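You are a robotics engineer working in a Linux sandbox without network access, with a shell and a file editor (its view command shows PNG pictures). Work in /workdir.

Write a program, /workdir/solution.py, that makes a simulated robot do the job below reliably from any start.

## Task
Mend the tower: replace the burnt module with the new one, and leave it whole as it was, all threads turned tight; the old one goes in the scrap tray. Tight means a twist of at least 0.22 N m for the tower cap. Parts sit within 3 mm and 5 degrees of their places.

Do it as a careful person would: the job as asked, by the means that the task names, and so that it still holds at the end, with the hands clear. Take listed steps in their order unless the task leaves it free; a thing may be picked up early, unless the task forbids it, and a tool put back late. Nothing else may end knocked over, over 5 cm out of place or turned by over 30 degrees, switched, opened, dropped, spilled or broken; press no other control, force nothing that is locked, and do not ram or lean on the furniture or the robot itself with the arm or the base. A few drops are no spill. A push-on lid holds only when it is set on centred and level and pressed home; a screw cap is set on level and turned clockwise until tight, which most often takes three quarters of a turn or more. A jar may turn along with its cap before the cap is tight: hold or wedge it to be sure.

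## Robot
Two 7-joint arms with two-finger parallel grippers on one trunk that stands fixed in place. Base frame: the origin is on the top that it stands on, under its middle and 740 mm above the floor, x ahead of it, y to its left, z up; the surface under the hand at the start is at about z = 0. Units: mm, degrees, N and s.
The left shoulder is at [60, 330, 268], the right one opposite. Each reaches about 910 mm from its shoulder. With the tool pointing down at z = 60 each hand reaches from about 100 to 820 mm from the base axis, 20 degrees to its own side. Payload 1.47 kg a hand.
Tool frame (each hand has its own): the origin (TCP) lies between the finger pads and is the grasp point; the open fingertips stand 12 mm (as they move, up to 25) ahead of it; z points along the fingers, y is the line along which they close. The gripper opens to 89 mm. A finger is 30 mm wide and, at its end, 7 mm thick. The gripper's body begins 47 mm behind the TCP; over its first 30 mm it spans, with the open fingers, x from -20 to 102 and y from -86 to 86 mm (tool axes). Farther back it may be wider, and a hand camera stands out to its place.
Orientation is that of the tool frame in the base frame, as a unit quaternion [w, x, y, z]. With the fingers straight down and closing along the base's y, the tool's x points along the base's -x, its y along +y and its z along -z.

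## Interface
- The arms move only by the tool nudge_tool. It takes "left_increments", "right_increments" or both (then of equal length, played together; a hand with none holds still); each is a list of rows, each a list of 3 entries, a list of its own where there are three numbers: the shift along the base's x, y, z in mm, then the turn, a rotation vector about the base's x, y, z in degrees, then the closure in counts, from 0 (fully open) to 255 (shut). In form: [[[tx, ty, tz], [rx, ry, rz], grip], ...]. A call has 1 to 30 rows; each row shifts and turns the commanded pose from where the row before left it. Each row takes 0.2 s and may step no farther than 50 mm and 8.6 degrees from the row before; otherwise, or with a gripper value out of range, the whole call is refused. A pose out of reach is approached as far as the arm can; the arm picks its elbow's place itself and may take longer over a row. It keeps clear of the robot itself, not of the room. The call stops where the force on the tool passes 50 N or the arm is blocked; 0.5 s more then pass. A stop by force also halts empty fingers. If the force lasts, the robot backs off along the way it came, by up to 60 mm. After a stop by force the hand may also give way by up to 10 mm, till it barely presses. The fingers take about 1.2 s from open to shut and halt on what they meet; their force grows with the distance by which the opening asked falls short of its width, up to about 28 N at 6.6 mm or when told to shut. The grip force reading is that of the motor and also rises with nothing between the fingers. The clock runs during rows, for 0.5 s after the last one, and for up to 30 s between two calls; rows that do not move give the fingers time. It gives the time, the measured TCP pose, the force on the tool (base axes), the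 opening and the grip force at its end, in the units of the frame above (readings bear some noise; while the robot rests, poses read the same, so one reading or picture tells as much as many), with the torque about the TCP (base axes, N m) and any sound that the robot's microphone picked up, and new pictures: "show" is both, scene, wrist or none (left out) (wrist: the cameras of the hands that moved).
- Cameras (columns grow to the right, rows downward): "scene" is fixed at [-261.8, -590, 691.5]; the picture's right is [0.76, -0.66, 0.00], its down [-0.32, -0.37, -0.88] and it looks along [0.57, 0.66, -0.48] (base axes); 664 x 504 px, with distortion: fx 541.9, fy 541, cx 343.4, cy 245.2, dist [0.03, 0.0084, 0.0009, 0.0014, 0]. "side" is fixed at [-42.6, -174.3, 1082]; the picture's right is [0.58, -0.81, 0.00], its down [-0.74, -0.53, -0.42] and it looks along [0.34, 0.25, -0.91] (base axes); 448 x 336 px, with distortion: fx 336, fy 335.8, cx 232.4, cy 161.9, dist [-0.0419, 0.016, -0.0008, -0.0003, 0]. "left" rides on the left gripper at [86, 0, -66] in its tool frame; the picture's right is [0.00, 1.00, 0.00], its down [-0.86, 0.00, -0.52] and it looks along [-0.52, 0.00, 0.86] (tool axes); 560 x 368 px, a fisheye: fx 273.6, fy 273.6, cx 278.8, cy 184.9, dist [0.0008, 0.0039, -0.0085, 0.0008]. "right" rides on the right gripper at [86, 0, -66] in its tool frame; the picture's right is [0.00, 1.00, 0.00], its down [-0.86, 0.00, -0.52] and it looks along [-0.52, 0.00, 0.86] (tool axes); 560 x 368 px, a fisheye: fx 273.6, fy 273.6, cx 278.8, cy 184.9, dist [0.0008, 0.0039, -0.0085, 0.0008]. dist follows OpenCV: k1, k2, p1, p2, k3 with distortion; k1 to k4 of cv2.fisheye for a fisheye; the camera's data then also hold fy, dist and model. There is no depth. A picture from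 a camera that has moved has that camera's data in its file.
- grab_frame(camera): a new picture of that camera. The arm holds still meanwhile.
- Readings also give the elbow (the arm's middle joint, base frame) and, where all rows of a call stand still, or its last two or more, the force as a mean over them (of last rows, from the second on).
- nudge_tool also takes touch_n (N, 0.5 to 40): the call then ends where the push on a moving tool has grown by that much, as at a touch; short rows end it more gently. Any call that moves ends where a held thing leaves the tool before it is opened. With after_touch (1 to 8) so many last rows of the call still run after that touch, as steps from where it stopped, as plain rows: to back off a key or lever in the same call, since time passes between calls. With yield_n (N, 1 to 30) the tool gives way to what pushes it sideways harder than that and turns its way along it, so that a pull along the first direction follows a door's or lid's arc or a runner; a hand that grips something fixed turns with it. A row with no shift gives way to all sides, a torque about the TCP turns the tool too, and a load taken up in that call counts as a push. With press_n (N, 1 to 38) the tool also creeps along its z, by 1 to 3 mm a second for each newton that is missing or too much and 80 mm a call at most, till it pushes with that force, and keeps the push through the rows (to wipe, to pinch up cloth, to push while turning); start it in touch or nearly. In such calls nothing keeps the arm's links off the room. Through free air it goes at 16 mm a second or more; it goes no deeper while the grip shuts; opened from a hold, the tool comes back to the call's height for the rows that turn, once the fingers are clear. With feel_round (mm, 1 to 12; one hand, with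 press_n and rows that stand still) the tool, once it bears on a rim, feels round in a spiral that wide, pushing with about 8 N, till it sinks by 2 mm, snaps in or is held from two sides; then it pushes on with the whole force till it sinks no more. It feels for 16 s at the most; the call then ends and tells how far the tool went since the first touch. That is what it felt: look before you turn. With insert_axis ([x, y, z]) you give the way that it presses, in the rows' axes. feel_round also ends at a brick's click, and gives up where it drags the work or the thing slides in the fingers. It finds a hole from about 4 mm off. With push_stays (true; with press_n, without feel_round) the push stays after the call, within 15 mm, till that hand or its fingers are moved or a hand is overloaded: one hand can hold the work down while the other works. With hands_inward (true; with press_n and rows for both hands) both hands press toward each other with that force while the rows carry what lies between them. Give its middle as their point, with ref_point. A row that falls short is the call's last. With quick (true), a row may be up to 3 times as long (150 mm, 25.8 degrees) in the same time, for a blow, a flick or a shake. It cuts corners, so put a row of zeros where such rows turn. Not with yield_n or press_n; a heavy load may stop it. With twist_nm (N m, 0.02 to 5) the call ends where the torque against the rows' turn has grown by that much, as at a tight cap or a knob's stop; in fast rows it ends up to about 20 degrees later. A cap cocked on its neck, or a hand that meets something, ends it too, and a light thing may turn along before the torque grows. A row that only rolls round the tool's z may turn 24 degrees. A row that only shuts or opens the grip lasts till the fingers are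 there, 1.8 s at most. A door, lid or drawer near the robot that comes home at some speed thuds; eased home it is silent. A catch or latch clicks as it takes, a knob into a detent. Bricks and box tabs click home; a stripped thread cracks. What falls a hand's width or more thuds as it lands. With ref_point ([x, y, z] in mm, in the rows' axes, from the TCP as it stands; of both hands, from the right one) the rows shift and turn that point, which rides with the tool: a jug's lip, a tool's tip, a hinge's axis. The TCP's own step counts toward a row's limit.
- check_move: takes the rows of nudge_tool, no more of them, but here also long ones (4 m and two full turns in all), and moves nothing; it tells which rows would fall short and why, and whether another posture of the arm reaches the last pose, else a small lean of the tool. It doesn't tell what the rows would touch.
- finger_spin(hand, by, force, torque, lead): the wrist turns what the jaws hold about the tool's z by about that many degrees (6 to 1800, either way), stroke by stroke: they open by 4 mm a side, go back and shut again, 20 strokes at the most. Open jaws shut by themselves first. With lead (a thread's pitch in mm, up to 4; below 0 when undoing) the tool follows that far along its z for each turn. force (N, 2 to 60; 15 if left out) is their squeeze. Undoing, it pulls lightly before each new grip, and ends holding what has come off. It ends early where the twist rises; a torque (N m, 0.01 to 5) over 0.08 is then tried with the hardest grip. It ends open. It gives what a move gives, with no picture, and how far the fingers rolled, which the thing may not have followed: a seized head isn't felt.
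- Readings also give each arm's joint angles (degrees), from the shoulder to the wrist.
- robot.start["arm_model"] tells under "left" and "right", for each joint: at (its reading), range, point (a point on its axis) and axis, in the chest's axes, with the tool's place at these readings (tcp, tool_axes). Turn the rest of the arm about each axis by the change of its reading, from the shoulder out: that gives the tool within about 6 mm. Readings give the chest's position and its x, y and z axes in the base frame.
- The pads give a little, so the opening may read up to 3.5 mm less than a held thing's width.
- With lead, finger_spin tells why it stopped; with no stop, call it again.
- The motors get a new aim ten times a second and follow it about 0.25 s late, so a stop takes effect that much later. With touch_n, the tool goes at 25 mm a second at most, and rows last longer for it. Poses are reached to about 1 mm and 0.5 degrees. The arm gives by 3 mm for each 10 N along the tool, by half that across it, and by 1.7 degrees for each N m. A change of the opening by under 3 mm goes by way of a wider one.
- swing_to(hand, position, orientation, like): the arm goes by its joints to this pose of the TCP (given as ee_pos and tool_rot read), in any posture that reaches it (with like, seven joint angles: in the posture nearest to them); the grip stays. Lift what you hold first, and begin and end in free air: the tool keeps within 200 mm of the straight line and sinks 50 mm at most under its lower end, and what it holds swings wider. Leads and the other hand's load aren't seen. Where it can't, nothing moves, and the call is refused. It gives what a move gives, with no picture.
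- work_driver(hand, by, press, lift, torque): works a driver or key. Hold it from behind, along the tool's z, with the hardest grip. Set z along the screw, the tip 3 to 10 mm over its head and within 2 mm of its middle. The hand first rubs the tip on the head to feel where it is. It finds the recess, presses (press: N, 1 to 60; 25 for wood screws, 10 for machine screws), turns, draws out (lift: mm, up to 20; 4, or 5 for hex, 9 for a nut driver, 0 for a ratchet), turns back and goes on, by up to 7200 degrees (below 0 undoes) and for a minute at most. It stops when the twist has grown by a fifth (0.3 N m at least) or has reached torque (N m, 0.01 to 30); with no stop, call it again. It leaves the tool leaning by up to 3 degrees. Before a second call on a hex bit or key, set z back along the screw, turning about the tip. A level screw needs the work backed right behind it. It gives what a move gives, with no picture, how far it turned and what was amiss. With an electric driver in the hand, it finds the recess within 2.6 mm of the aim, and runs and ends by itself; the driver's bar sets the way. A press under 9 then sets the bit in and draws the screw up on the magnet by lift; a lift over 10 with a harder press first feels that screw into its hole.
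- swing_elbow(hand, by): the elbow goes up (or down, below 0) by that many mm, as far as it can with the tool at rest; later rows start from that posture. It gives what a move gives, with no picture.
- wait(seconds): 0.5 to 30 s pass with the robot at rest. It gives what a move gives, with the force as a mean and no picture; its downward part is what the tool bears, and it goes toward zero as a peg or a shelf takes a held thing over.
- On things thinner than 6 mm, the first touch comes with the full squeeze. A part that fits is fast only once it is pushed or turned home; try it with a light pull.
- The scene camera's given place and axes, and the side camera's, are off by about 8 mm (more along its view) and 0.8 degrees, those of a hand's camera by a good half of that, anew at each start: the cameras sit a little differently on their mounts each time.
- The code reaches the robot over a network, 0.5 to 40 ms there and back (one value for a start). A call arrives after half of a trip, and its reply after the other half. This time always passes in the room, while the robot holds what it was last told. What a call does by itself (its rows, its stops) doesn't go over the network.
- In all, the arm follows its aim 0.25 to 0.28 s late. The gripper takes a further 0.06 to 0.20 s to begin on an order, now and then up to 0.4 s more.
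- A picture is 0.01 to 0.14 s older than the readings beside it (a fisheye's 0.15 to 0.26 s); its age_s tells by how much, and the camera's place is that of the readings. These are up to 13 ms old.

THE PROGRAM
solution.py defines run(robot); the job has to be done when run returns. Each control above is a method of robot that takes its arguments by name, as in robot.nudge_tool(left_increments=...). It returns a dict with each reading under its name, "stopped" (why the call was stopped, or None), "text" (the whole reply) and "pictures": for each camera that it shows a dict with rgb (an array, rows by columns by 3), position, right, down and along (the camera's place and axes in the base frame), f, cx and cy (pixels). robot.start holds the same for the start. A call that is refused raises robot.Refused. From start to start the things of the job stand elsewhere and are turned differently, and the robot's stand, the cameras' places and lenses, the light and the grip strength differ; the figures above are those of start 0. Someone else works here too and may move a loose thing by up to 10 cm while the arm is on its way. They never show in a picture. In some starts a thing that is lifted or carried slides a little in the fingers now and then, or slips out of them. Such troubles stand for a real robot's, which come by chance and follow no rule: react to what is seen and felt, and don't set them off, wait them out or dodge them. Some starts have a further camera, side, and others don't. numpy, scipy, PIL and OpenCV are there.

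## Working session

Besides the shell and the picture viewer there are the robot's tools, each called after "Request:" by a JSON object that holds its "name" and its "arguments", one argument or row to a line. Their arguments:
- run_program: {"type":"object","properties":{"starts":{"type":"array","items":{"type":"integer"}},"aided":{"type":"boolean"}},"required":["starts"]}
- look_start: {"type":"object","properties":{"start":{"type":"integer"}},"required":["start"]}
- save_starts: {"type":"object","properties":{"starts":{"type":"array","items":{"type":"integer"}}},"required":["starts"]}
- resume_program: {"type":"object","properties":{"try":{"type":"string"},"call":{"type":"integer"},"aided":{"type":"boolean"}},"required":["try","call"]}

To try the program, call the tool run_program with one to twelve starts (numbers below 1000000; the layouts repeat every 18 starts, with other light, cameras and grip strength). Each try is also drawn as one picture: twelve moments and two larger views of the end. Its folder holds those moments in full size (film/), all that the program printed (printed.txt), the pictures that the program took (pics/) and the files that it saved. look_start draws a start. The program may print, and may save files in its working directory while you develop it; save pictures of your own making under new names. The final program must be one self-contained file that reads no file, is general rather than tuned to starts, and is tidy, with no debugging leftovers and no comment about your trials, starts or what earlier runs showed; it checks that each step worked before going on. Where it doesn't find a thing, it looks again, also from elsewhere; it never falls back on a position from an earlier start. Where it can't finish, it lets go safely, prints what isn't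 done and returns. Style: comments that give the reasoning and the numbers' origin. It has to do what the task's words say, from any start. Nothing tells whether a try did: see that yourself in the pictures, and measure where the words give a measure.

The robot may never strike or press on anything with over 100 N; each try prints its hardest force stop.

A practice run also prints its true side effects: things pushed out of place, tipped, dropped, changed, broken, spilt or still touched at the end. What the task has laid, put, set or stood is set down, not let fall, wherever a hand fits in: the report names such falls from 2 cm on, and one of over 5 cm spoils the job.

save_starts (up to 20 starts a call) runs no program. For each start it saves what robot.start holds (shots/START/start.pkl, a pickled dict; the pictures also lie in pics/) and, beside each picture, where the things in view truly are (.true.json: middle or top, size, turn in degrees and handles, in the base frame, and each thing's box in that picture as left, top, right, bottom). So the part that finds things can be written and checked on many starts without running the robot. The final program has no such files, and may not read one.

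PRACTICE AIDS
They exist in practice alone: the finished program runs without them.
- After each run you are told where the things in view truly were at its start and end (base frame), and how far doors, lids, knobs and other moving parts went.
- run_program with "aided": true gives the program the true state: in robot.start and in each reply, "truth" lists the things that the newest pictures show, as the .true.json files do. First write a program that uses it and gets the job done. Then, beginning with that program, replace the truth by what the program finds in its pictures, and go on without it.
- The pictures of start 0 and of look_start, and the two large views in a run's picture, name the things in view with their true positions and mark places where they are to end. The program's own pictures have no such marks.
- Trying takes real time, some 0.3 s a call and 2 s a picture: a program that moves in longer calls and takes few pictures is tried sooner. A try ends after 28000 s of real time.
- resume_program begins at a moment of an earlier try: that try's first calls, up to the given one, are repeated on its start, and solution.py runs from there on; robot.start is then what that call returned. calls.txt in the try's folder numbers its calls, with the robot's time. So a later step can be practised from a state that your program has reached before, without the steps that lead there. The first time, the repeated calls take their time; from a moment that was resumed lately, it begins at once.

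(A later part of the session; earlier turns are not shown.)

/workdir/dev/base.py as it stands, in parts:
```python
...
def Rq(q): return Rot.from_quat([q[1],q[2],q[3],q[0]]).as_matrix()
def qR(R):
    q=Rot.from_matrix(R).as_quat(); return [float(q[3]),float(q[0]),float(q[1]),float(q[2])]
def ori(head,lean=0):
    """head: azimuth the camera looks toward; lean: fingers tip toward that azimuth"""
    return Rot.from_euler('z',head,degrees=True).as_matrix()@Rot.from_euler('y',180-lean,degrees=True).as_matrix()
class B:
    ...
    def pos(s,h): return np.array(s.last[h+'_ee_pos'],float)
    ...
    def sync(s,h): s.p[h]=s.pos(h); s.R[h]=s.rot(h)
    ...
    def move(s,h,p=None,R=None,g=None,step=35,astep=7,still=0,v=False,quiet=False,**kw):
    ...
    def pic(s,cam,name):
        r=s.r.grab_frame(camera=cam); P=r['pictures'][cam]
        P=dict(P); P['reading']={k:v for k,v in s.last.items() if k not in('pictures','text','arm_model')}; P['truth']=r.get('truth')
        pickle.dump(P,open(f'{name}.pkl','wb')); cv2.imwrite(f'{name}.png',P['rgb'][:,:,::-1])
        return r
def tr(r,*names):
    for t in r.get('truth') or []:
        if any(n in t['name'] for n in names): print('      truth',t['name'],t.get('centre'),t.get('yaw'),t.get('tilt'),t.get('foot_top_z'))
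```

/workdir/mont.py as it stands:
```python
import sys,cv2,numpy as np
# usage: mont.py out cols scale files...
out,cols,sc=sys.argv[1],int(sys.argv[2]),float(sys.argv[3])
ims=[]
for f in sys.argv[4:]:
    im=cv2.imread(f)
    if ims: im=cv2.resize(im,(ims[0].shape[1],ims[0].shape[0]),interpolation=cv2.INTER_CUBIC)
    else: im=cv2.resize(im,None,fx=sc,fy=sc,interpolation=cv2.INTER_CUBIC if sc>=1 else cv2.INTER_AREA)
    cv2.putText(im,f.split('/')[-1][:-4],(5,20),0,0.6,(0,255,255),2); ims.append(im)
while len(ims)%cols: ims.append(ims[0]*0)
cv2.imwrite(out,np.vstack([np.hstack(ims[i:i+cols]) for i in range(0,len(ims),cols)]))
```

```bash
cd /workdir/runs/006*; cut -c1-200 printed.txt | head -60;  python3 /workdir/mont.py /workdir/v/m.png 3 1.15 b{1,2,3,4,5,6,7,8,9,10,11}.png s11.png
```

```text
93.3 to [260. 200. 144.] err [-0.4 -0.5  0.2] [-0.4  0.2  0.2] F [-2.6, -3.4, 3.9] T [-0.04, 0.03, -0.04] o 49.0 
      truth red module [260.0, 200.0, 105.0] -90.0 0 [86.0, 123.0]
      truth tower cap [260.0, 200.0, 131.0] 66.0 0 [120.0, 141.0]
94.4 to [260. 200. 148.] err [-0.3 -0.4 -3.8] [-0.5  0.4  0.1] F [-1.51, -2.12, -4.64] T [-0.03, 0.01, 0.06] o 49.0 
103.2 to [260.  200.  144.5] err [-0.1 -0.1  0.3] [0.2 0.2 0.4] F [-0.3, -1.1, 1.5] T [0.0, 0.03, -0.01] o 49.6 
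      truth red module [260.0, 200.0, 105.0] -90.0 0 [86.0, 123.0]
      truth tower cap [260.0, 200.0, 131.0] -119.0 0 [121.0, 142.0]
104.3 to [260.  200.  148.5] err [-0.1 -0.1 -3.7] [0.  0.2 0.3] F [0.61, 3.32, -4.75] T [0.08, 0.03, -0.01] o 49.6 
113.0 to [260. 200. 145.] err [-0.1 -0.1 -0.4] [-0.1  0.1  0.2] F [-3.5, -1.1, 2.9] T [-0.04, -0.01, -0.06] o 49.9 
      truth red module [260.0, 200.0, 105.0] -90.0 0 [86.0, 123.0]
      truth tower cap [260.0, 200.0, 132.0] 56.0 0 [121.0, 142.0]
114.1 to [260. 200. 149.] err [-0.1 -0.1 -4.4] [-0.2  0.2  0.2] F [-1.57, 2.85, -3.71] T [0.07, -0.09, 0.0] o 49.9 
123.2 to [260.  200.  145.5] err [0.1 0.  0.6] [-0.4  0.2  0.4] F [-1.6, -2.6, 3.5] T [-0.09, -0.02, -0.02] o 49.7 
      truth red module [260.0, 200.0, 105.0] -90.0 0 [86.0, 123.0]
      truth tower cap [260.0, 200.0, 132.0] -129.0 0 [122.0, 143.0]
124.3 to [260.  200.  149.5] err [ 0.1  0.  -3.4] [-0.4  0.2  0.2] F [0.14, 3.02, -5.31] T [-0.01, -0.11, 0.0] o 49.7 
132.5 to [260. 200. 146.] err [ 0.1 -0.3  0.4] [-0.1 -0.1  0.5] F [-2.6, -4.5, 3.8] T [-0.03, 0.05, 0.0] o 49.1 
      truth red module [260.0, 200.0, 105.0] -90.0 0 [86.0, 123.0]
      truth tower cap [260.0, 200.0, 132.0] 46.0 0 [122.0, 143.0]
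133.6 to [260. 200. 150.] err [-0.3 -0.1 -1. ] [-0.  -0.2  0.2] F [-0.23, 0.15, -0.29] T [-0.01, 0.02, 0.02] o 49.1 
134.9 to [260. 200. 161.] err [-0.4  0.2  0.2] [ 0.1 -0.1  0.3] F [0.8, -0.4, 0.6] T [-0.01, 0.02, 0.01] o 49.1 
      truth red module [260.0, 200.0, 105.0] -90.0 0 [86.0, 123.0]
      truth tower cap [260.0, 201.0, 147.0] 46.0 0 [137.0, 158.0]
135.6 to [260. 200. 196.] err [-1.8 -1.3  0.1] [-0.  -0.2  0.2] F [-0.8, -0.1, -0.3] T [-0.01, 0.01, 0.0] o 49.1 
      truth red module [260.0, 200.0, 105.0] -90.0 0 [86.0, 123.0]
      truth tower cap [259.0, 199.0, 182.0] 46.0 0 [172.0, 193.0]
137.6 to [330.  40. 196.] err [-2.3 -0.2 -0.2] [0.1 0.3 0.2] F [-0.2, -0.4, -0.2] T [0.02, 0.0, 0.01] o 49.1 
139.1 to [330.  40.  40.] err [-0.1  1.4  1. ] [-0.   0.3  0.1] F [-0.8, 0.3, -0.4] T [0.01, -0.01, -0.03] o 49.1 
141.6 to [330.  40.  10.] err [ 0.4 -0.3 14.3] [-0.   0.3  0.1] F [0.0, -0.3, 0.9] T [-0.05, -0.02, -0.01] o 49.1 stopped in row 10 (right hand): the force on the tool changed by as much as was 
      truth tower cap [331.0, 40.0, 11.0] 45.0 0 [0.0, 21.0]
143.1 to [330.4  39.7  24.3] err [0. 0. 0.] [0. 0. 0.] F [-0.12, -0.09, 0.02] T [0.01, 0.01, -0.01] o 88.4 
144.2 to [330.  40. 100.] err [-0.4 -0.9 -1.4] [ 0.2 -0.  -0.1] F [0.6, -0.2, -0.5] T [-0.01, 0.04, 0.01] o 88.4 
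145.3 to [330.  40. 190.] err [ 0.8  0.3 -1.2] [ 0.2 -0.2 -0. ] F [0.0, 0.1, -0.8] T [0.01, -0.01, -0.03] o 88.4 
147.0 to [260. 200. 190.] err [-2.1 -0.5 -2. ] [-0.   0.  -0.1] F [0.1, -0.8, 0.5] T [0.0, 0.02, -0.02] o 88.4 
147.9 to [260. 200. 140.] err [-0.1 -0.3 -1.5] [-0.   0.  -0.1] F [0.5, 0.2, 0.4] T [0.03, -0.01, -0.01] o 88.4 
148.7 to [260. 200. 114.] err [-0.7 -0.4 -1.9] [0.  0.  0.1] F [-0.4, 0.0, 0.4] T [-0.01, -0.01, 0.0] o 88.4 
150.7 to [260. 200. 114.] err [-0.6 -0.8 -2.4] [0.  0.  0.1] F [0.01, -0.06, 0.15] T [0.01, -0.04, 0.0] o 49.9 
152.5 to [260. 200. 140.] err [-0.1  0.2 -1.2] [0.  0.  0.1] F [0.3, -0.9, -0.3] T [-0.01, -0.03, -0.02] o 49.9 
      truth orange module [260.0, 200.0, 73.0] -90.0 0 [54.0, 91.0]
      truth red module [261.0, 201.0, 132.0] -90.0 0 [113.0, 150.0]
154.4 to [260. 200. 175.] err [ 0.4  0.  -0.1] [0.  0.  0.1] F [0.3, -0.7, 0.1] T [0.0, 0.02, -0.03] o 49.9 
      truth orange module [260.0, 200.0, 73.0] -90.0 0 [54.0, 91.0]
      truth red module [261.0, 201.0, 168.0] -90.0 0 [149.0, 186.0]
155.1 to [260. 200. 200.] err [-0.2 -0.1  1. ] [0. 0. 0.] F [-0.3, 0.5, -0.1] T [-0.06, -0.02, 0.0] o 49.9 
157.5 to [420. -40. 200.] err [ 1.8 -0.5 -1.7] [0.1 0.1 0.2] F [-0.1, 0.0, -0.5] T [-0.01, 0.0, -0.04] o 49.9 
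159.0 to [420. -40.  45.] err [ 1.   0.5 -2.5] [0.  0.  0.1] F [-0.4, -0.2, -0.7] T [0.0, -0.05, 0.01] o 49.9 
161.8 to [420. -40.  10.] err [ 0.3  0.1 15.6] [0. 0. 0.] F [0.1, 0.7, 0.3] T [0.02, -0.06, 0.0] o 49.9 stopped in row 11 (right hand): the force on the tool changed by as much as was 
      truth red module [421.0, -39.0, 19.0] -90.0 0 [0.0, 37.0]
163.1 to [420.3 -39.9  25.6] err [-0.1  0.   0. ] [0.  0.  0.1] F [0.09, 0.09, 0.1] T [0.0, -0.02, 0.0] o 88.8 
164.7 to [420. -40. 190.] err [-1.5  0.1 -1.1] [-0.  -0.2  0.1] F [-0.4, -0.3, -0.4] T [0.05, 0.01, 0.01] o 88.8 
167.1 to [260. 200. 190.] err [-1.4  0.2  0. ] [-0.2  0.   0.1] F [0.5, 0.0, 0.6] T [-0.01, -0.02, 0.01] o 88.8 
168.0 to [260. 200. 130.] err [0.1 0.7 1.2] [-0.2  0.   0.1] F [0.4, -0.6, 0.6] T [0.0, 0.01, 0.0] o 88.8 
169.8 to [240. 175. 110.] err [0.3 0.6 1.5] [ 0.2  0.  -0.3] F [-0.3, -0.1, 0.7] T [-0.03, 0.02, 0.0] o 88.8 
```

View /workdir/v/m.png

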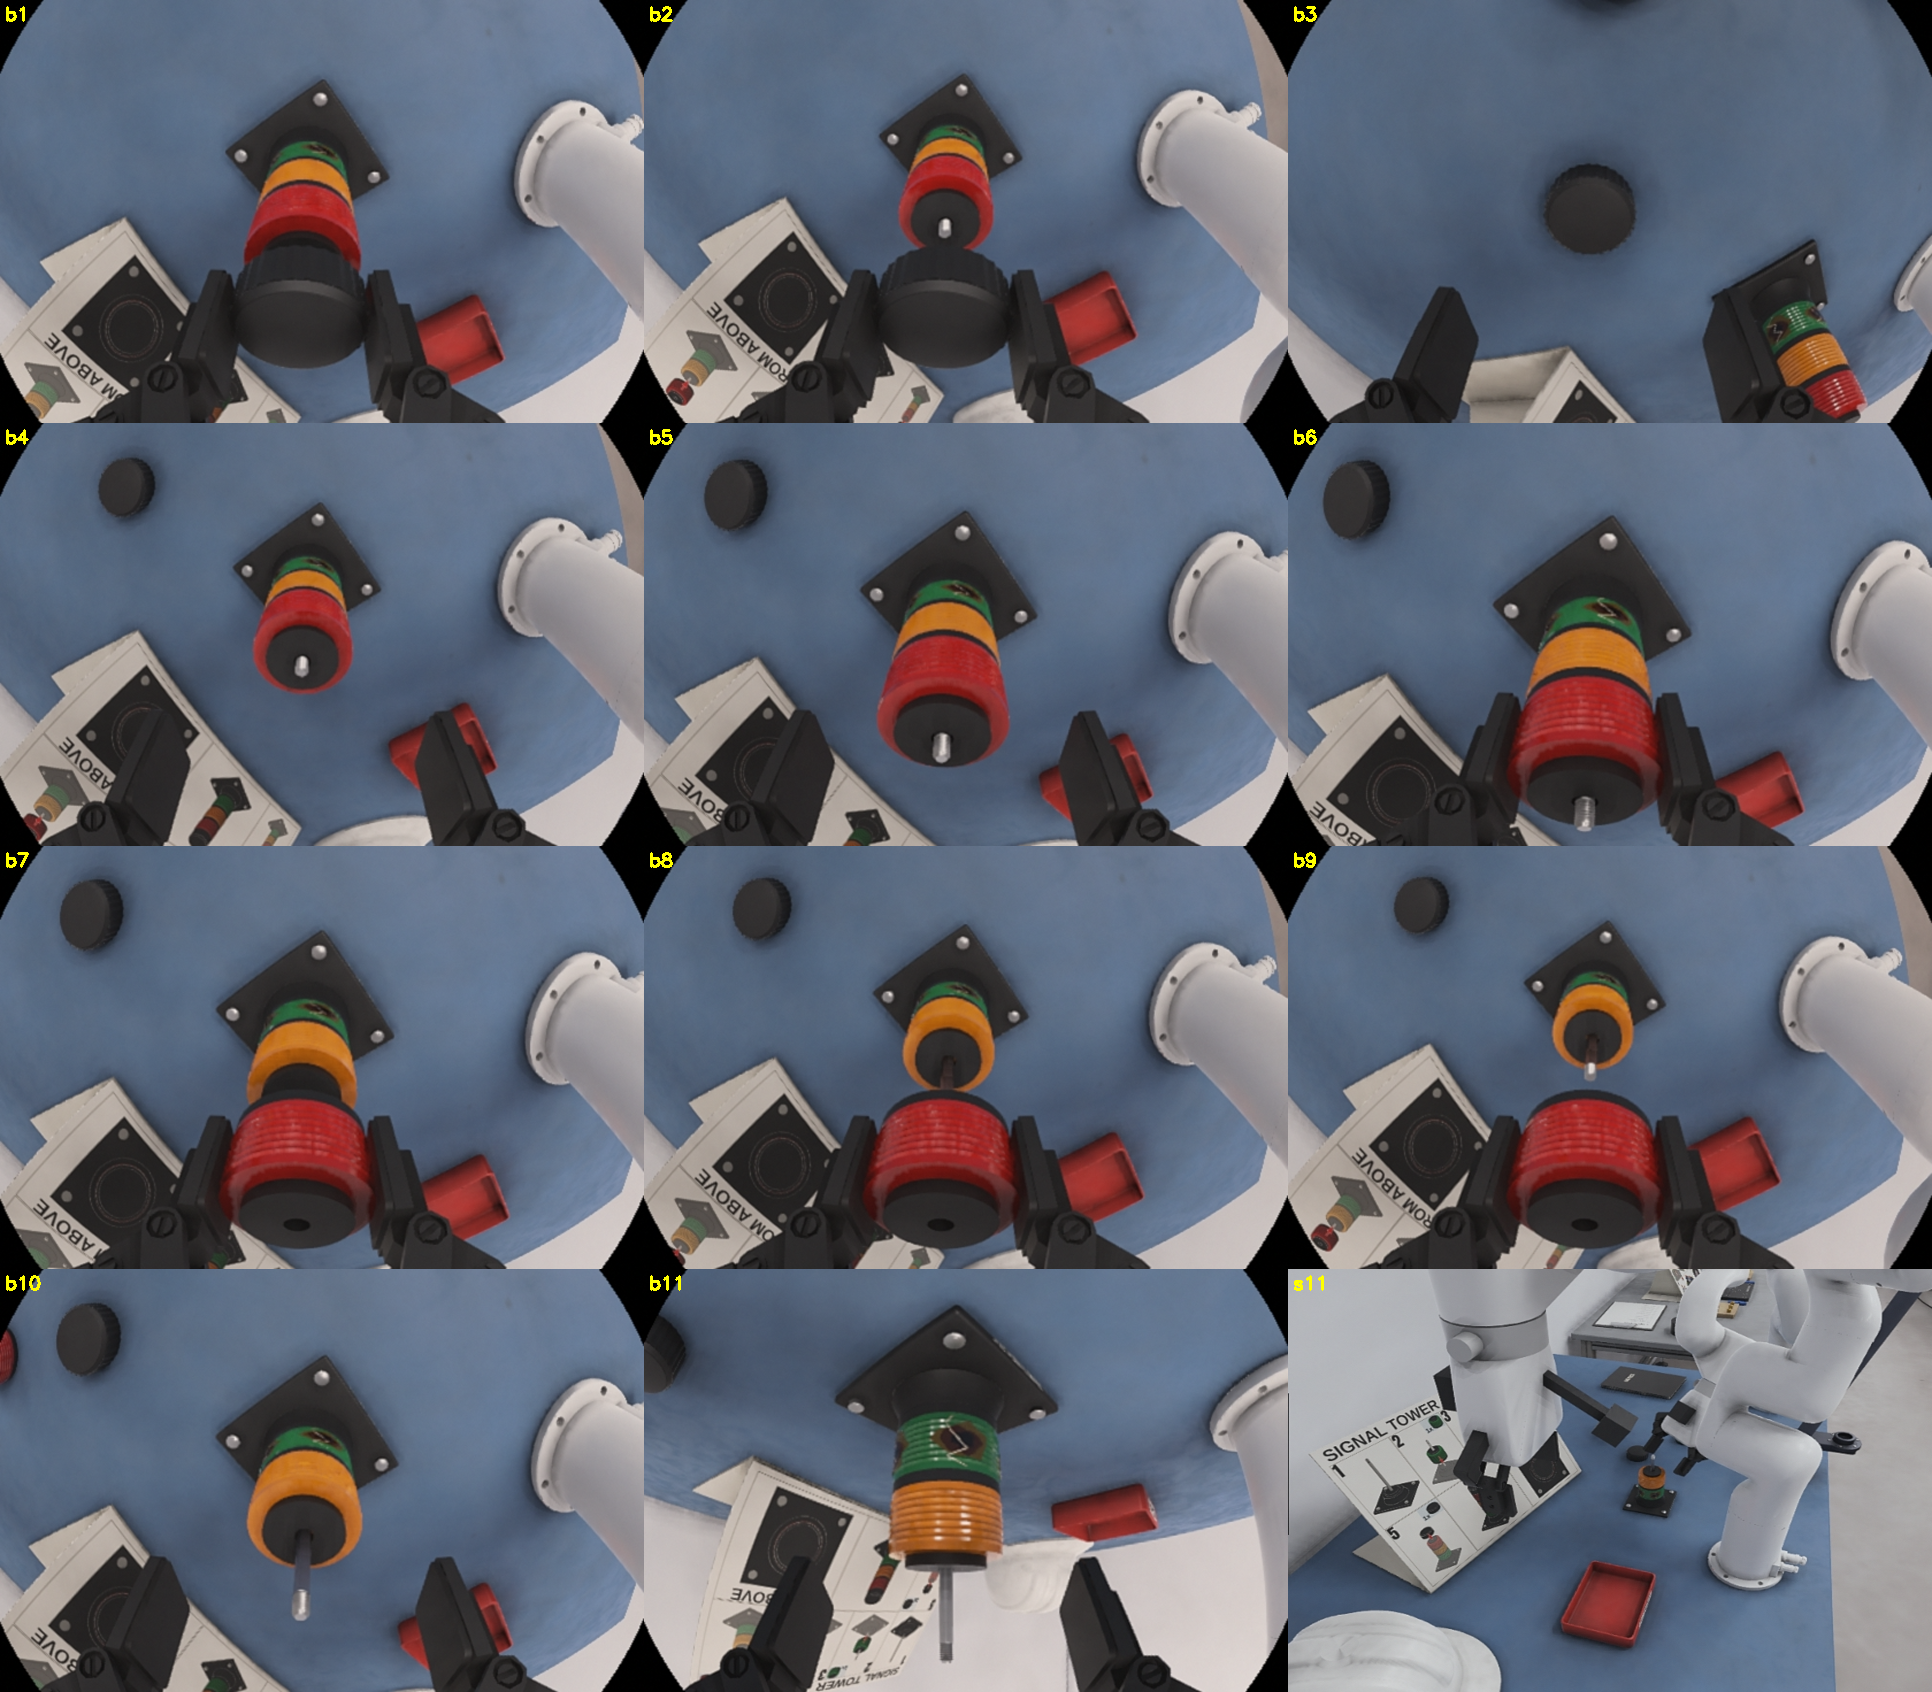

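```bash
cd /workdir; cat > dev/kin.py <<'E'
def rodrigues(axis,ang):
    K=np.array([[0,-axis[2],axis[1]],[axis[2],0,-axis[0]],[-axis[1],axis[0],0]])
    a=np.radians(ang)[...,None,None]
    return np.eye(3)+np.sin(a)*K+(1-np.cos(a))*(K@K)
class Kin:
    def __init__(s,m,chest):
        s.at=np.array(m['at']); s.lim=np.array(m['range']); s.pt=np.array(m['point'])+chest
        s.ax=np.array(m['axis']); s.ax/=np.linalg.norm(s.ax,axis=1)[:,None]
        s.tcp=np.array(m['tcp'])+chest; s.R0=Rot.from_matrix(np.array(m['tool_axes']).T).as_matrix()
    def fk(s,q):
        q=np.atleast_2d(q); n=len(q); R=np.tile(np.eye(3),(n,1,1)); t=np.zeros((n,3)); P=[];A=[]
        for j in range(7):
            p=R@s.pt[j]+t; P.append(p); A.append(R@s.ax[j])
            R=R@rodrigues(s.ax[j],q[:,j]-s.at[j]); t=p-R@s.pt[j]
        return R@s.tcp+t,R@s.R0,np.stack(P,1),np.stack(A,1)
    def ik(s,q,p,R,it=30,L=300.):
        q=np.array(np.atleast_2d(q),float)
        for i in range(it):
            t,Rt,P,A=s.fk(q)
            e=np.hstack([(p-t)/L,Rot.from_matrix(R@Rt.transpose(0,2,1)).as_rotvec()])
            J=np.concatenate([np.cross(A,t[:,None]-P)/L,A],2).transpose(0,2,1)
            dq=np.degrees((J.transpose(0,2,1)@np.linalg.solve(J@J.transpose(0,2,1)+1e-3*np.eye(6),e[...,None]))[...,0])
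            dq*=np.minimum(1,25/np.maximum(np.abs(dq).max(1),1e-9))[:,None]
            q=np.clip(q+dq,s.lim[:,0],s.lim[:,1])
        return q,np.linalg.norm(e,axis=1)*L
E
cat > dev/t1.py <<'E'
exec(open('dev/base.py').read()); exec(open('dev/kin.py').read())
import glob
np.set_printoptions(suppress=True,precision=1,linewidth=200)
d=pickle.load(open('shots/3/start.pkl','rb'))
K=Kin(d['arm_model']['right'],np.array(d['chest position']))
for f in sorted(glob.glob('runs/00[46]*/[ab][1-5].pkl')):
    P=pickle.load(open(f,'rb')); r=P['reading']
    t,R,_,_=K.fk(r['right_joint angles']); Rm=Rq(r['right_tool_rot'])
    print(f[-8:],t[0]-r['right_ee_pos'],Rot.from_matrix(R[0]@Rm.T).as_rotvec(degrees=True), Rm.T@(P['position']-r['right_ee_pos']))
def track(q,p0,R0,p1,R1,n=30):
    rv=Rot.from_matrix(R1@R0.T).as_rotvec()
    for u in np.linspace(0,1,n):
        q,e=K.ik(q,np.array(p0)*(1-u)+np.array(p1)*u,Rot.from_rotvec(rv*u).as_matrix()@R0,4)
    return q
print(track([61.3, 23.8, 9.1, 100.9, -4.1, 55.7, -8.0],[260,200,139],ori(-100),[260,200,139],ori(50)),[42.9, 26.8, 31.0, 100.4, -16.2, 57.6, -149.9])
print(track([90.2, -10.4, -36.4, 158.3, -12.2, 30.8, -175.1],[240,-63,60],ori(60),[230,150,200],ori(60,35)),[84.1, -6.4, -16.1, 142.4, -34.6, 10.9, -140.1])
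print(track([84.1, -6.4, -16.1, 142.4, -34.6, 10.9, -140.1],[230,150,200],ori(60,35),[220,130,100],ori(60,35)),[78.0, 8.3, -16.0, 136.9, -101.4, -0.7, -75.4])
print(track([-42.5, 43.4, 95.1, 119.0, -43.3, 72.3, -169.6],[420,-40,190],ori(50),[260,200,190],ori(50)),[14.6, 44.1, 73.0, 94.5, -41.2, 74.0, -145.5])
print(track(d['right_joint angles'],d['right_ee_pos'],ori(0),[380,180,330],ori(15,20)),[44.6, 14.1, 21.6, 88.4, -22.1, 66.7, -123.2])
E
python3 dev/t1.py; tail -3 runs/006*/calls.txt
```

```text
3/a1.pkl [-0.5  0.7 -0.1] [0.  0.1 0. ] [ 87.6  -0.1 -66.5]
3/a2.pkl [ 0.9 -0.2  0.7] [ 0.1 -0.1  0.1] [ 87.4  -1.1 -66.3]
3/a3.pkl [ 0.3  0.1 -0.1] [ 0.  -0.  -0.1] [ 87.6  -0.8 -66.3]
3/a4.pkl [ 0.4  0.1 -0.5] [ 0.   0.  -0.1] [ 87.4   0.4 -65.5]
3/a5.pkl [0.1 0.6 0.2] [ 0.1  0.  -0. ] [ 87.4   0.6 -65.8]
3/b1.pkl [-0.1  0.5 -0.1] [-0.1 -0.   0. ] [ 87.3   0.7 -65.9]
3/b2.pkl [-0.5  0.2  0.2] [-0.   0.1  0.1] [ 87.4   0.3 -66.3]
3/b3.pkl [-0.1  0.8  0.4] [-0. -0.  0.] [ 87.3   0.6 -65.9]
3/b4.pkl [0.3 0.4 0.8] [0.  0.1 0. ] [ 87.4   0.4 -66.1]
3/b5.pkl [-0.   0.4  0.3] [0.  0.  0.1] [ 87.6   0.6 -65.9]
[[  40.9   27.1   33.2  100.8  -17.3   57.2 -149.3]] [42.9, 26.8, 31.0, 100.4, -16.2, 57.6, -149.9]
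[[  86.1   -6.   -17.8  142.2  -36.1   10.7 -138.5]] [84.1, -6.4, -16.1, 142.4, -34.6, 10.9, -140.1]
[[  79.8    8.8  -17.3  136.6 -103.    -0.6  -73.3]] [78.0, 8.3, -16.0, 136.9, -101.4, -0.7, -75.4]
[[  16.    42.2   71.5   94.7  -41.4   74.2 -134.8]] [14.6, 44.1, 73.0, 94.5, -41.2, 74.0, -145.5]
[[  45.2   14.    20.8   88.4  -22.    66.6 -123.4]] [44.6, 14.1, 21.6, 88.4, -22.1, 66.7, -123.2]
87 169.8 s nudge_tool
88 169.8 s grab_frame
89 169.8 s grab_frame
```

```bash
cd /workdir; cat > dev/e3.py <<'E'
def settle(b,h,p,R=None,n=4,tol=0.3):
    p=np.array(p,float); b.move(h,p,R,still=1,quiet=True); es=[]
    for i in range(n):
        e=p-b.pos(h); es.append(e.round(1).tolist())
        if np.linalg.norm(e[:2])<tol: break
        b.move(h,b.p[h]+e,still=1,quiet=True)
    print('  settle',es,(p-b.pos(h)).round(1))
def run(robot):
    b=B(robot); h='right'
    b.move(h,[240,175,150],quiet=True); b.move(h,[260,200,150],ori(50),quiet=True); settle(b,h,[260,200,100])
    b.move(h,b.p[h]-[0,0,30],step=2,touch_n=4); b.pic(h,'c1')
    settle(b,h,[260,200,88]); b.move(h,g=255); b.pic(h,'c2')
    r=b.move(h,b.p[h]+[0,0,90],step=6); tr(r,'orange')
    b.move(h,[300,200,250],quiet=True); b.move(h,[300,300,300],ori(70,85)); 
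    b.move('left',[300,370,300],ori(-90,59)); b.pic('left','c3')
    b.move('left',[300,600,380],ori(0,0),quiet=True)
    b.move(h,[260,200,200],ori(50),quiet=True)
    for d in ([0,0],[1,0],[1.5,0],[2,0],[0,3],[0,-4]):
        settle(b,h,[260+d[0],200+d[1],172])
        r=b.move(h,b.p[h]-[0,0,24],step=1.5,touch_n=4); tr(r,'orange')
        b.move(h,[b.p[h][0],b.p[h][1],180],step=6,quiet=True)
    b.move(h,[400,70,180],quiet=True); b.move(h,[400,70,45],quiet=True); r=b.move(h,[400,70,10],step=2,touch_n=4); tr(r,'orange')
    b.move(h,g=0,quiet=True); b.move(h,[400,70,200],quiet=True)
    R=ori(30,32); off=-R[:,2]*8
    b.move(h,np.array([260,200,180])+off,R); b.pic(h,'c4')
    b.move(h,np.array([260,200,80])+off,R,step=10); b.pic(h,'c5')
    b.move(h,np.array([260,200,42])+off,R,step=3,touch_n=4); b.pic(h,'c6'); b.pic('scene','s6')
    b.move(h,g=255); b.pic(h,'c7')
    r=b.move(h,b.p[h]+[0,0,125],step=6); tr(r,'burnt'); b.pic(h,'c8')
    b.move('left',[200,360,200],ori(-60,55)); b.pic('left','c9')
    b.move('left',[300,600,380],ori(0,0),quiet=True)
    K=Kin(AM['right'],np.array([0,0,268.]))
    for p,R,seed in (([300,0,220],ori(-90,0),None),([330,-100,220],ori(-90,0),None),([200,-330,200],ori(180,0),None),([300,0,220],ori(0,0),[0,0,0,100,180,-70,0])):
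        q0=np.array(b.last[h+'_joint angles']); t0=b.last['time_s']
        q,e=K.ik(q0 if seed is None else seed,np.array(p,float),R,60)
        try:
            r=robot.swing_to(hand=h,position=p,orientation=qR(R),like=q[0].tolist()); b.last=r; b.sync(h)
            print('swing',q0,q.round(0),e.round(1),r[h+'_joint angles'],round(r['time_s']-t0,1),r[h+'_ee_pos'],r['stopped'],[l for l in r['text'].split('\n') if not l.startswith(('left_','right_','chest','time_s'))]); tr(r,'burnt')
        except robot.Refused as x: print('refused',x)
    r=robot.check_move(right_increments=[[[-200,-330,0],[0,0,0],255],[[0,0,-100],[0,0,0],255]]); print(r)
    r=robot.check_move(right_increments=[[[0,0,-100],[0,0,0],255]]); r.pop('truth',0); print(r)
E
python3 -c "
import pickle
print('AM=',pickle.load(open('shots/3/start.pkl','rb'))['arm_model'])" > dev/am.py
sed -i 's/print(r)$/r.pop("truth",0); print(r)/' dev/e3.py
cat dev/base.py dev/kin.py dev/am.py dev/e3.py > solution.py
```

```text
(no output)
```

Request:
{"name": "resume_program", "arguments": {
  "try": "runs/006_start3",
  "call": 89,
  "aided": true
}}

```text
start 3: the program ran to its end; ended at 289 s after 82 calls; force stops 0; side effects: st burnt is still touched; picture: runs/007_start3/film.png
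truly, at the start (base frame, mm): new module middle [240.0, -63.0, 19.0], turned 133.0 degrees; orange module middle [260.0, 200.0, 72.0], turned -90.0 degrees; red module middle [260.0, 200.0, 104.0], turned -90.0 degrees; tower cap middle [260.0, 200.0, 128.0], turned -90.0 degrees; burnt module middle [260.0, 200.0, 41.0], turned -90.0 degrees; scrap top [250.0, 490.0, 4.0], turned -90.0 degrees; tower leaflet middle [572.0, 321.0, 133.0], turned -104.0 degrees; scrap tray middle [250.0, 490.0, 15.0], turned -90.0 degrees
truly, at the end (base frame, mm): new module middle [240.0, -63.0, 19.0], turned 133.0 degrees; orange module middle [401.0, 69.0, 19.0], turned -85.0 degrees; red module middle [401.0, 69.0, 51.0], turned -83.0 degrees; tower cap middle [331.0, 40.0, 11.0], turned 45.0 degrees; burnt module middle [201.0, -330.0, 189.0], turned 67.0 degrees; scrap top [250.0, 490.0, 4.0], turned -90.0 degrees; notebook middle [420.0, -350.0, 7.0], turned -96.0 degrees; scrap tray middle [250.0, 490.0, 15.0], turned -90.0 degrees; hard hat middle [480.0, 720.0, 70.0], turned -70.0 degrees
was 
      truth orange module [259.0, 197.0, 145.0] -88.0 0 [127.0, 164.0]
260.7 to [400.  70.  10.] err [ 1.5 -0.9 23.9] [ 0.1  0.  -0.1] F [-0.2, 0.1, 0.3] T [0.0, 0.03, 0.0] o 48.3 stopped in row 8 (right hand): the force on the tool changed by as much as was a
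      truth orange module [401.0, 69.0, 19.0] -85.0 0 [0.0, 37.0]
265.6 to [256.3 197.9 186.8] err [-1.   0.2  1.1] [ 0.1  0.4 -0.3] F [-0.8, 0.0, 0.6] T [-0.01, -0.01, -0.03] o 88.9 
268.2 to [256.3 197.9  86.8] err [ 0.9  1.4 -0.6] [ 0.1  0.4 -0.3] F [0.4, 0.6, 0.7] T [0.0, 0.01, 0.02] o 88.9 
271.3 to [256.3 197.9  48.8] err [-0.1  0.9  1.1] [ 0.1  0.4 -0.3] F [0.0, -0.6, -0.1] T [0.0, 0.0, -0.04] o 88.9 
273.4 to [256.3 197.9  48.8] err [0.1 0.8 1.4] [ 0.1  0.3 -0.3] F [0.05, -0.01, 0.2] T [0.0, 0.0, 0.01] o 50.0 
278.1 to [256.3 197.9 173.8] err [0.3 0.7 1.9] [ 0.1  0.4 -0.3] F [-0.1, 0.6, -0.6] T [-0.01, 0.03, -0.01] o 50.0 
      truth burnt module [260.0, 201.0, 166.0] -90.0 0 [147.0, 185.0]
281.1 to [200. 360. 200.] err [ 8.2 17.3 13. ] [1.9 3.2 4. ] F [-0.9, 0.8, 0.0] T [0.01, -0.01, -0.04] o 88.6 
     ["left hand out of reach, approached as far as the arm can: row 12 (row 12: the arm would meet the robot's body; short by 24.0 mm and 6.0 degrees)"]
swing [ 26.3  15.4  51.3 120.4 -58.1  40.3 -92.5] [[ 10. -15.  41. 130.  11.  62. -45.]] [0.] [12.0, -14.4, 39.1, 129.9, 10.5, 61.8, -44.8] 2.1 [300.7, -0.4, 219.9] None []
      truth burnt module [301.0, 1.0, 208.0] 157.0 31 [175.0, 241.0]
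swing [ 12.  -14.4  39.1 129.9  10.5  61.8 -44.8] [[  9. -25.  29. 140.  13.  63. -61.]] [0.] [10.6, -24.7, 26.9, 139.6, 12.3, 63.2, -60.5] 1.0 [329.9, -100.7, 220.3] None []
      truth burnt module [330.0, -99.0, 209.0] 158.0 31 [176.0, 242.0]
swing [ 10.6 -24.7  26.9 139.6  12.3  63.2 -60.5] [[-14. -81.   9. 170.   9.  91. -12.]] [0.] [-14.4, -80.7, 9.7, 169.9, 9.8, 90.9, -12.5] 1.8 [199.5, -329.8, 199.5] None []
      truth burnt module [201.0, -330.0, 188.0] 67.0 31 [155.0, 221.0]
refused it found no way there; nothing moved
{'stopped': None, 'text': "right hand would fall short: row 1, 2 (row 1: the arm would meet the robot's body; short by 345.0 mm and 0.0 degrees; another posture of the arm reaches the last pose)", 'right hand would fall short': "row 1, 2 (row 1: the arm would meet the robot's body; short by 345.0 mm and 0.0 degrees; another posture of the arm reaches the last pose)", 'pictures': {}}
{'stopped': None, 'text': 'every row is in reach', 'every row is in reach': '', 'pictures': {}}
```

```bash
cd /workdir/runs/007*; cut -c1-200 printed.txt | head -42;  python3 /workdir/mont.py /workdir/v/m.png 3 1.15 c{2,3,4,5,6,7,8,9}.png s6.png
```

```text
  settle [[0.7, 0.1, 1.2], [-0.7, -0.1, 0.1], [-0.7, -0.1, 0.1], [0.5, 0.2, -0.9]] [0.6 0.3 0.4]
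180.9 to [259.8 200.1  70.5] err [ 0.2  0.1 15.3] [-0.1 -0.  -0.3] F [-0.1, -0.2, -0.5] T [0.02, -0.01, -0.01] o 88.4 stopped in row 10 (right hand): the force on the tool changed by as much as was 
  settle [[0.3, -0.1, 0.3], [0.3, -0.1, 0.5], [-0.8, -0.2, -0.7], [0.1, 0.1, 0.6]] [0.1 0.1 0.6]
186.7 to [259.8 199.6  88.1] err [ 0.1  0.4 -0.6] [-0.1 -0.   0. ] F [0.04, 0.18, 0.01] T [0.01, -0.03, -0.01] o 49.3 
190.2 to [259.8 199.6 178.1] err [-0.8 -0.  -0.2] [0. 0. 0.] F [0.3, -0.1, -0.9] T [0.02, 0.02, 0.0] o 49.3 
      truth orange module [259.0, 199.0, 163.0] -89.0 0 [144.0, 181.0]
194.5 to [300. 300. 300.] err [-1.1  0.5 -0.7] [ 0.1 -0.2 -0. ] F [-0.6, -0.3, -0.8] T [0.01, -0.02, -0.02] o 49.3 
198.1 to [300. 370. 300.] err [ 0.9 -0.1 -0.3] [ 0.1  0.3 -0. ] F [-0.2, -0.6, 0.3] T [0.01, 0.03, 0.0] o 88.6 
  settle [[-0.2, -0.2, 1.7]] [-0.2 -0.2  1.7]
209.4 to [260. 200. 148.] err [-1.   0.4 -0.6] [ 0.2 -0.2  0.3] F [0.0, 0.2, -1.3] T [-0.01, 0.02, -0.02] o 49.3 
      truth orange module [259.0, 200.0, 132.0] -89.0 0 [114.0, 151.0]
  settle [[0.7, 0.2, 2.0], [0.2, -0.9, -0.4], [-0.4, 1.1, -0.4], [0.3, 0.1, 0.6]] [-0.5 -0.2  0. ]
219.4 to [261.8 200.5 149.8] err [-0.4 -0.5 -0.9] [ 0.  -0.1  0.3] F [0.2, -0.2, -1.7] T [0.03, -0.03, -0.02] o 48.6 
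      truth orange module [261.0, 200.0, 134.0] -89.0 0 [115.0, 152.0]
  settle [[0.7, -0.2, 2.0], [-0.1, -0.2, -0.2]] [-0.1 -0.2 -0.2]
227.0 to [262.2 199.8 150. ] err [-0.5  0.2  1.4] [ 0.2 -0.1  0.3] F [0.8, -0.4, -0.6] T [0.0, 0.0, -0.02] o 48.6 stopped in row 16 (right hand): the force on the tool changed by as much as was 
      truth orange module [261.0, 200.0, 136.0] -89.0 0 [118.0, 155.0]
  settle [[0.5, 0.0, 0.7], [-0.6, 0.9, -0.3], [0.8, -0.3, 0.4], [-0.3, -0.5, -0.4]] [ 0.4  0.9 -0.1]
236.8 to [262.4 200.1 148.4] err [-0.7  0.   2.8] [-0.1 -0.  -0. ] F [-1.6, -0.9, 0.6] T [0.01, 0.05, 0.02] o 48.6 stopped in row 16 (right hand): the force on the tool changed by as much as was 
      truth orange module [262.0, 200.0, 136.0] -89.0 0 [118.0, 155.0]
  settle [[-0.7, -0.1, -1.2], [-0.5, 0.5, 0.4], [1.1, -0.3, 0.0], [-0.1, 0.7, -0.4]] [ 0.  -0.2  0.4]
245.6 to [259.8 203.8 146.8] err [ 0.5 -0.4 13.6] [0. 0. 0.] F [0.2, 0.3, -0.3] T [0.01, 0.03, -0.01] o 48.6 stopped in row 11 (right hand): the force on the tool changed by as much as was 
      truth orange module [260.0, 203.0, 145.0] -88.0 0 [127.0, 164.0]
  settle [[0.4, -0.4, 0.3], [0.4, -0.2, -0.4], [0.4, 0.6, -0.2], [-0.9, 0.3, 0.3]] [ 0.4 -0.4 -0.3]
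254.2 to [260.3 196.3 148. ] err [-1.   0.5 12.4] [-0.   0.   0.1] F [0.1, -0.3, 0.0] T [-0.01, 0.0, 0.02] o 48.6 stopped in row 11 (right hand): the force on the tool changed by as much as was 
      truth orange module [259.0, 197.0, 145.0] -88.0 0 [127.0, 164.0]
260.7 to [400.  70.  10.] err [ 1.5 -0.9 23.9] [ 0.1  0.  -0.1] F [-0.2, 0.1, 0.3] T [0.0, 0.03, 0.0] o 48.3 stopped in row 8 (right hand): the force on the tool changed by as much as was a
      truth orange module [401.0, 69.0, 19.0] -85.0 0 [0.0, 37.0]
265.6 to [256.3 197.9 186.8] err [-1.   0.2  1.1] [ 0.1  0.4 -0.3] F [-0.8, 0.0, 0.6] T [-0.01, -0.01, -0.03] o 88.9 
268.2 to [256.3 197.9  86.8] err [ 0.9  1.4 -0.6] [ 0.1  0.4 -0.3] F [0.4, 0.6, 0.7] T [0.0, 0.01, 0.02] o 88.9 
271.3 to [256.3 197.9  48.8] err [-0.1  0.9  1.1] [ 0.1  0.4 -0.3] F [0.0, -0.6, -0.1] T [0.0, 0.0, -0.04] o 88.9 
273.4 to [256.3 197.9  48.8] err [0.1 0.8 1.4] [ 0.1  0.3 -0.3] F [0.05, -0.01, 0.2] T [0.0, 0.0, 0.01] o 50.0 
278.1 to [256.3 197.9 173.8] err [0.3 0.7 1.9] [ 0.1  0.4 -0.3] F [-0.1, 0.6, -0.6] T [-0.01, 0.03, -0.01] o 50.0 
      truth burnt module [260.0, 201.0, 166.0] -90.0 0 [147.0, 185.0]
281.1 to [200. 360. 200.] err [ 8.2 17.3 13. ] [1.9 3.2 4. ] F [-0.9, 0.8, 0.0] T [0.01, -0.01, -0.04] o 88.6 
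     ["left hand out of reach, approached as far as the arm can: row 12 (row 12: the arm would meet the robot's body; short by 24.0 mm and 6.0 degrees)"]
swing [ 26.3  15.4  51.3 120.4 -58.1  40.3 -92.5] [[ 10. -15.  41. 130.  11.  62. -45.]] [0.] [12.0, -14.4, 39.1, 129.9, 10.5, 61.8, -44.8] 2.1 [300.7, -0.4, 219.9] None []
      truth burnt module [301.0, 1.0, 208.0] 157.0 31 [175.0, 241.0]
swing [ 12.  -14.4  39.1 129.9  10.5  61.8 -44.8] [[  9. -25.  29. 140.  13.  63. -61.]] [0.] [10.6, -24.7, 26.9, 139.6, 12.3, 63.2, -60.5] 1.0 [329.9, -100.7, 220.3] None []
      truth burnt module [330.0, -99.0, 209.0] 158.0 31 [176.0, 242.0]
swing [ 10.6 -24.7  26.9 139.6  12.3  63.2 -60.5] [[-14. -81.   9. 170.   9.  91. -12.]] [0.] [-14.4, -80.7, 9.7, 169.9, 9.8, 90.9, -12.5] 1.8 [199.5, -329.8, 199.5] None []
      truth burnt module [201.0, -330.0, 188.0] 67.0 31 [155.0, 221.0]
```

View /workdir/v/m.png

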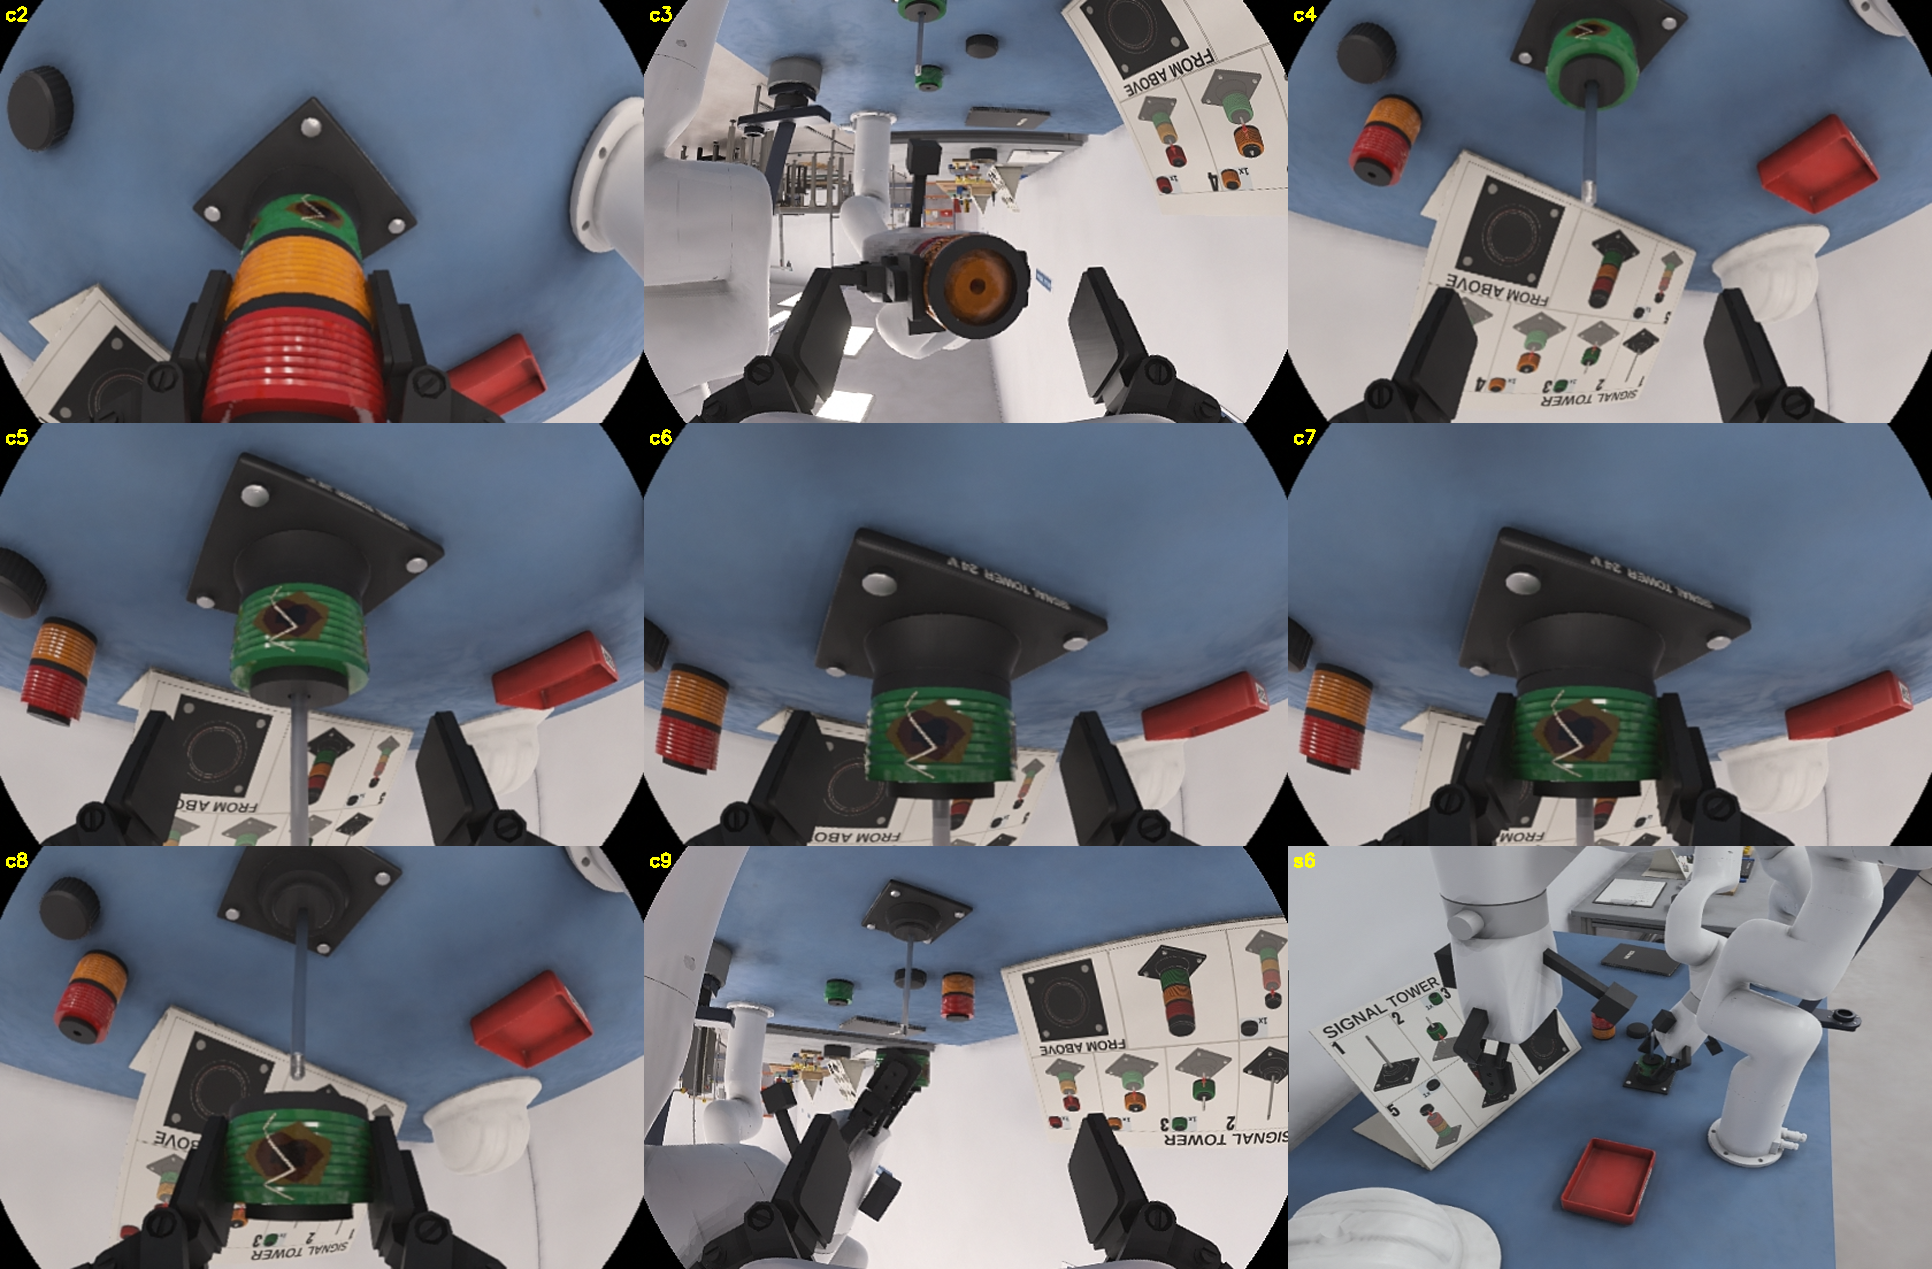

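```bash
cd /workdir/runs/007*; sed -n '70,92p' calls.txt | tr '\n' ';'; echo; sed -n '70,92p' ../006*/calls.txt | tr '\n' ';'; ls pics/*.png film | tr '\n' ' '; python3 - <<'E'
import cv2,numpy as np
a=cv2.imread('c3.png')[190:310,230:350]; b=cv2.imread('c9.png')[150:368,90:290]
c=cv2.imread('s6.png')[0:260,100:360]
cv2.imwrite('/workdir/v/m.png',np.hstack([cv2.resize(x,(int(x.shape[1]*600/x.shape[0]),600),interpolation=cv2.INTER_CUBIC) for x in (a,b,c)]))
E
```

```text
70 148.7 s nudge_tool;71 150.7 s nudge_tool;72 150.7 s grab_frame;73 152.5 s nudge_tool;74 152.5 s grab_frame;75 155.0 s nudge_tool;76 155.0 s grab_frame;77 155.7 s nudge_tool;78 155.7 s grab_frame;79 158.1 s nudge_tool;80 159.6 s nudge_tool;81 162.5 s nudge_tool;82 164.4 s nudge_tool;83 165.9 s nudge_tool;84 168.3 s nudge_tool;85 169.2 s nudge_tool;86 169.2 s grab_frame;87 170.9 s nudge_tool;88 170.9 s grab_frame;89 171.0 s grab_frame;90 171.9 s nudge_tool;91 173.6 s nudge_tool;92 174.8 s nudge_tool;
70 148.7 s nudge_tool;71 150.7 s nudge_tool;72 150.7 s grab_frame;73 152.5 s nudge_tool;74 152.5 s grab_frame;75 154.4 s nudge_tool;76 154.4 s grab_frame;77 155.1 s nudge_tool;78 155.1 s grab_frame;79 157.5 s nudge_tool;80 159.0 s nudge_tool;81 161.8 s nudge_tool;82 163.1 s nudge_tool;83 164.7 s nudge_tool;84 167.1 s nudge_tool;85 168.0 s nudge_tool;86 168.0 s grab_frame;87 169.8 s nudge_tool;88 169.8 s grab_frame;89 169.8 s grab_frame;pics/108_scene.png pics/118_right.png pics/124_right.png pics/130_left.png pics/179_right.png pics/182_right.png pics/184_right.png pics/185_scene.png pics/187_right.png pics/189_right.png pics/191_left.png  film: 00_85s.png 01_97s.png 02_109s.png 03_128s.png 04_143s.png 05_160s.png 06_171s.png 07_191s.png 08_213s.png 09_254s.png 10_271s.png 11_289s.png 
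```

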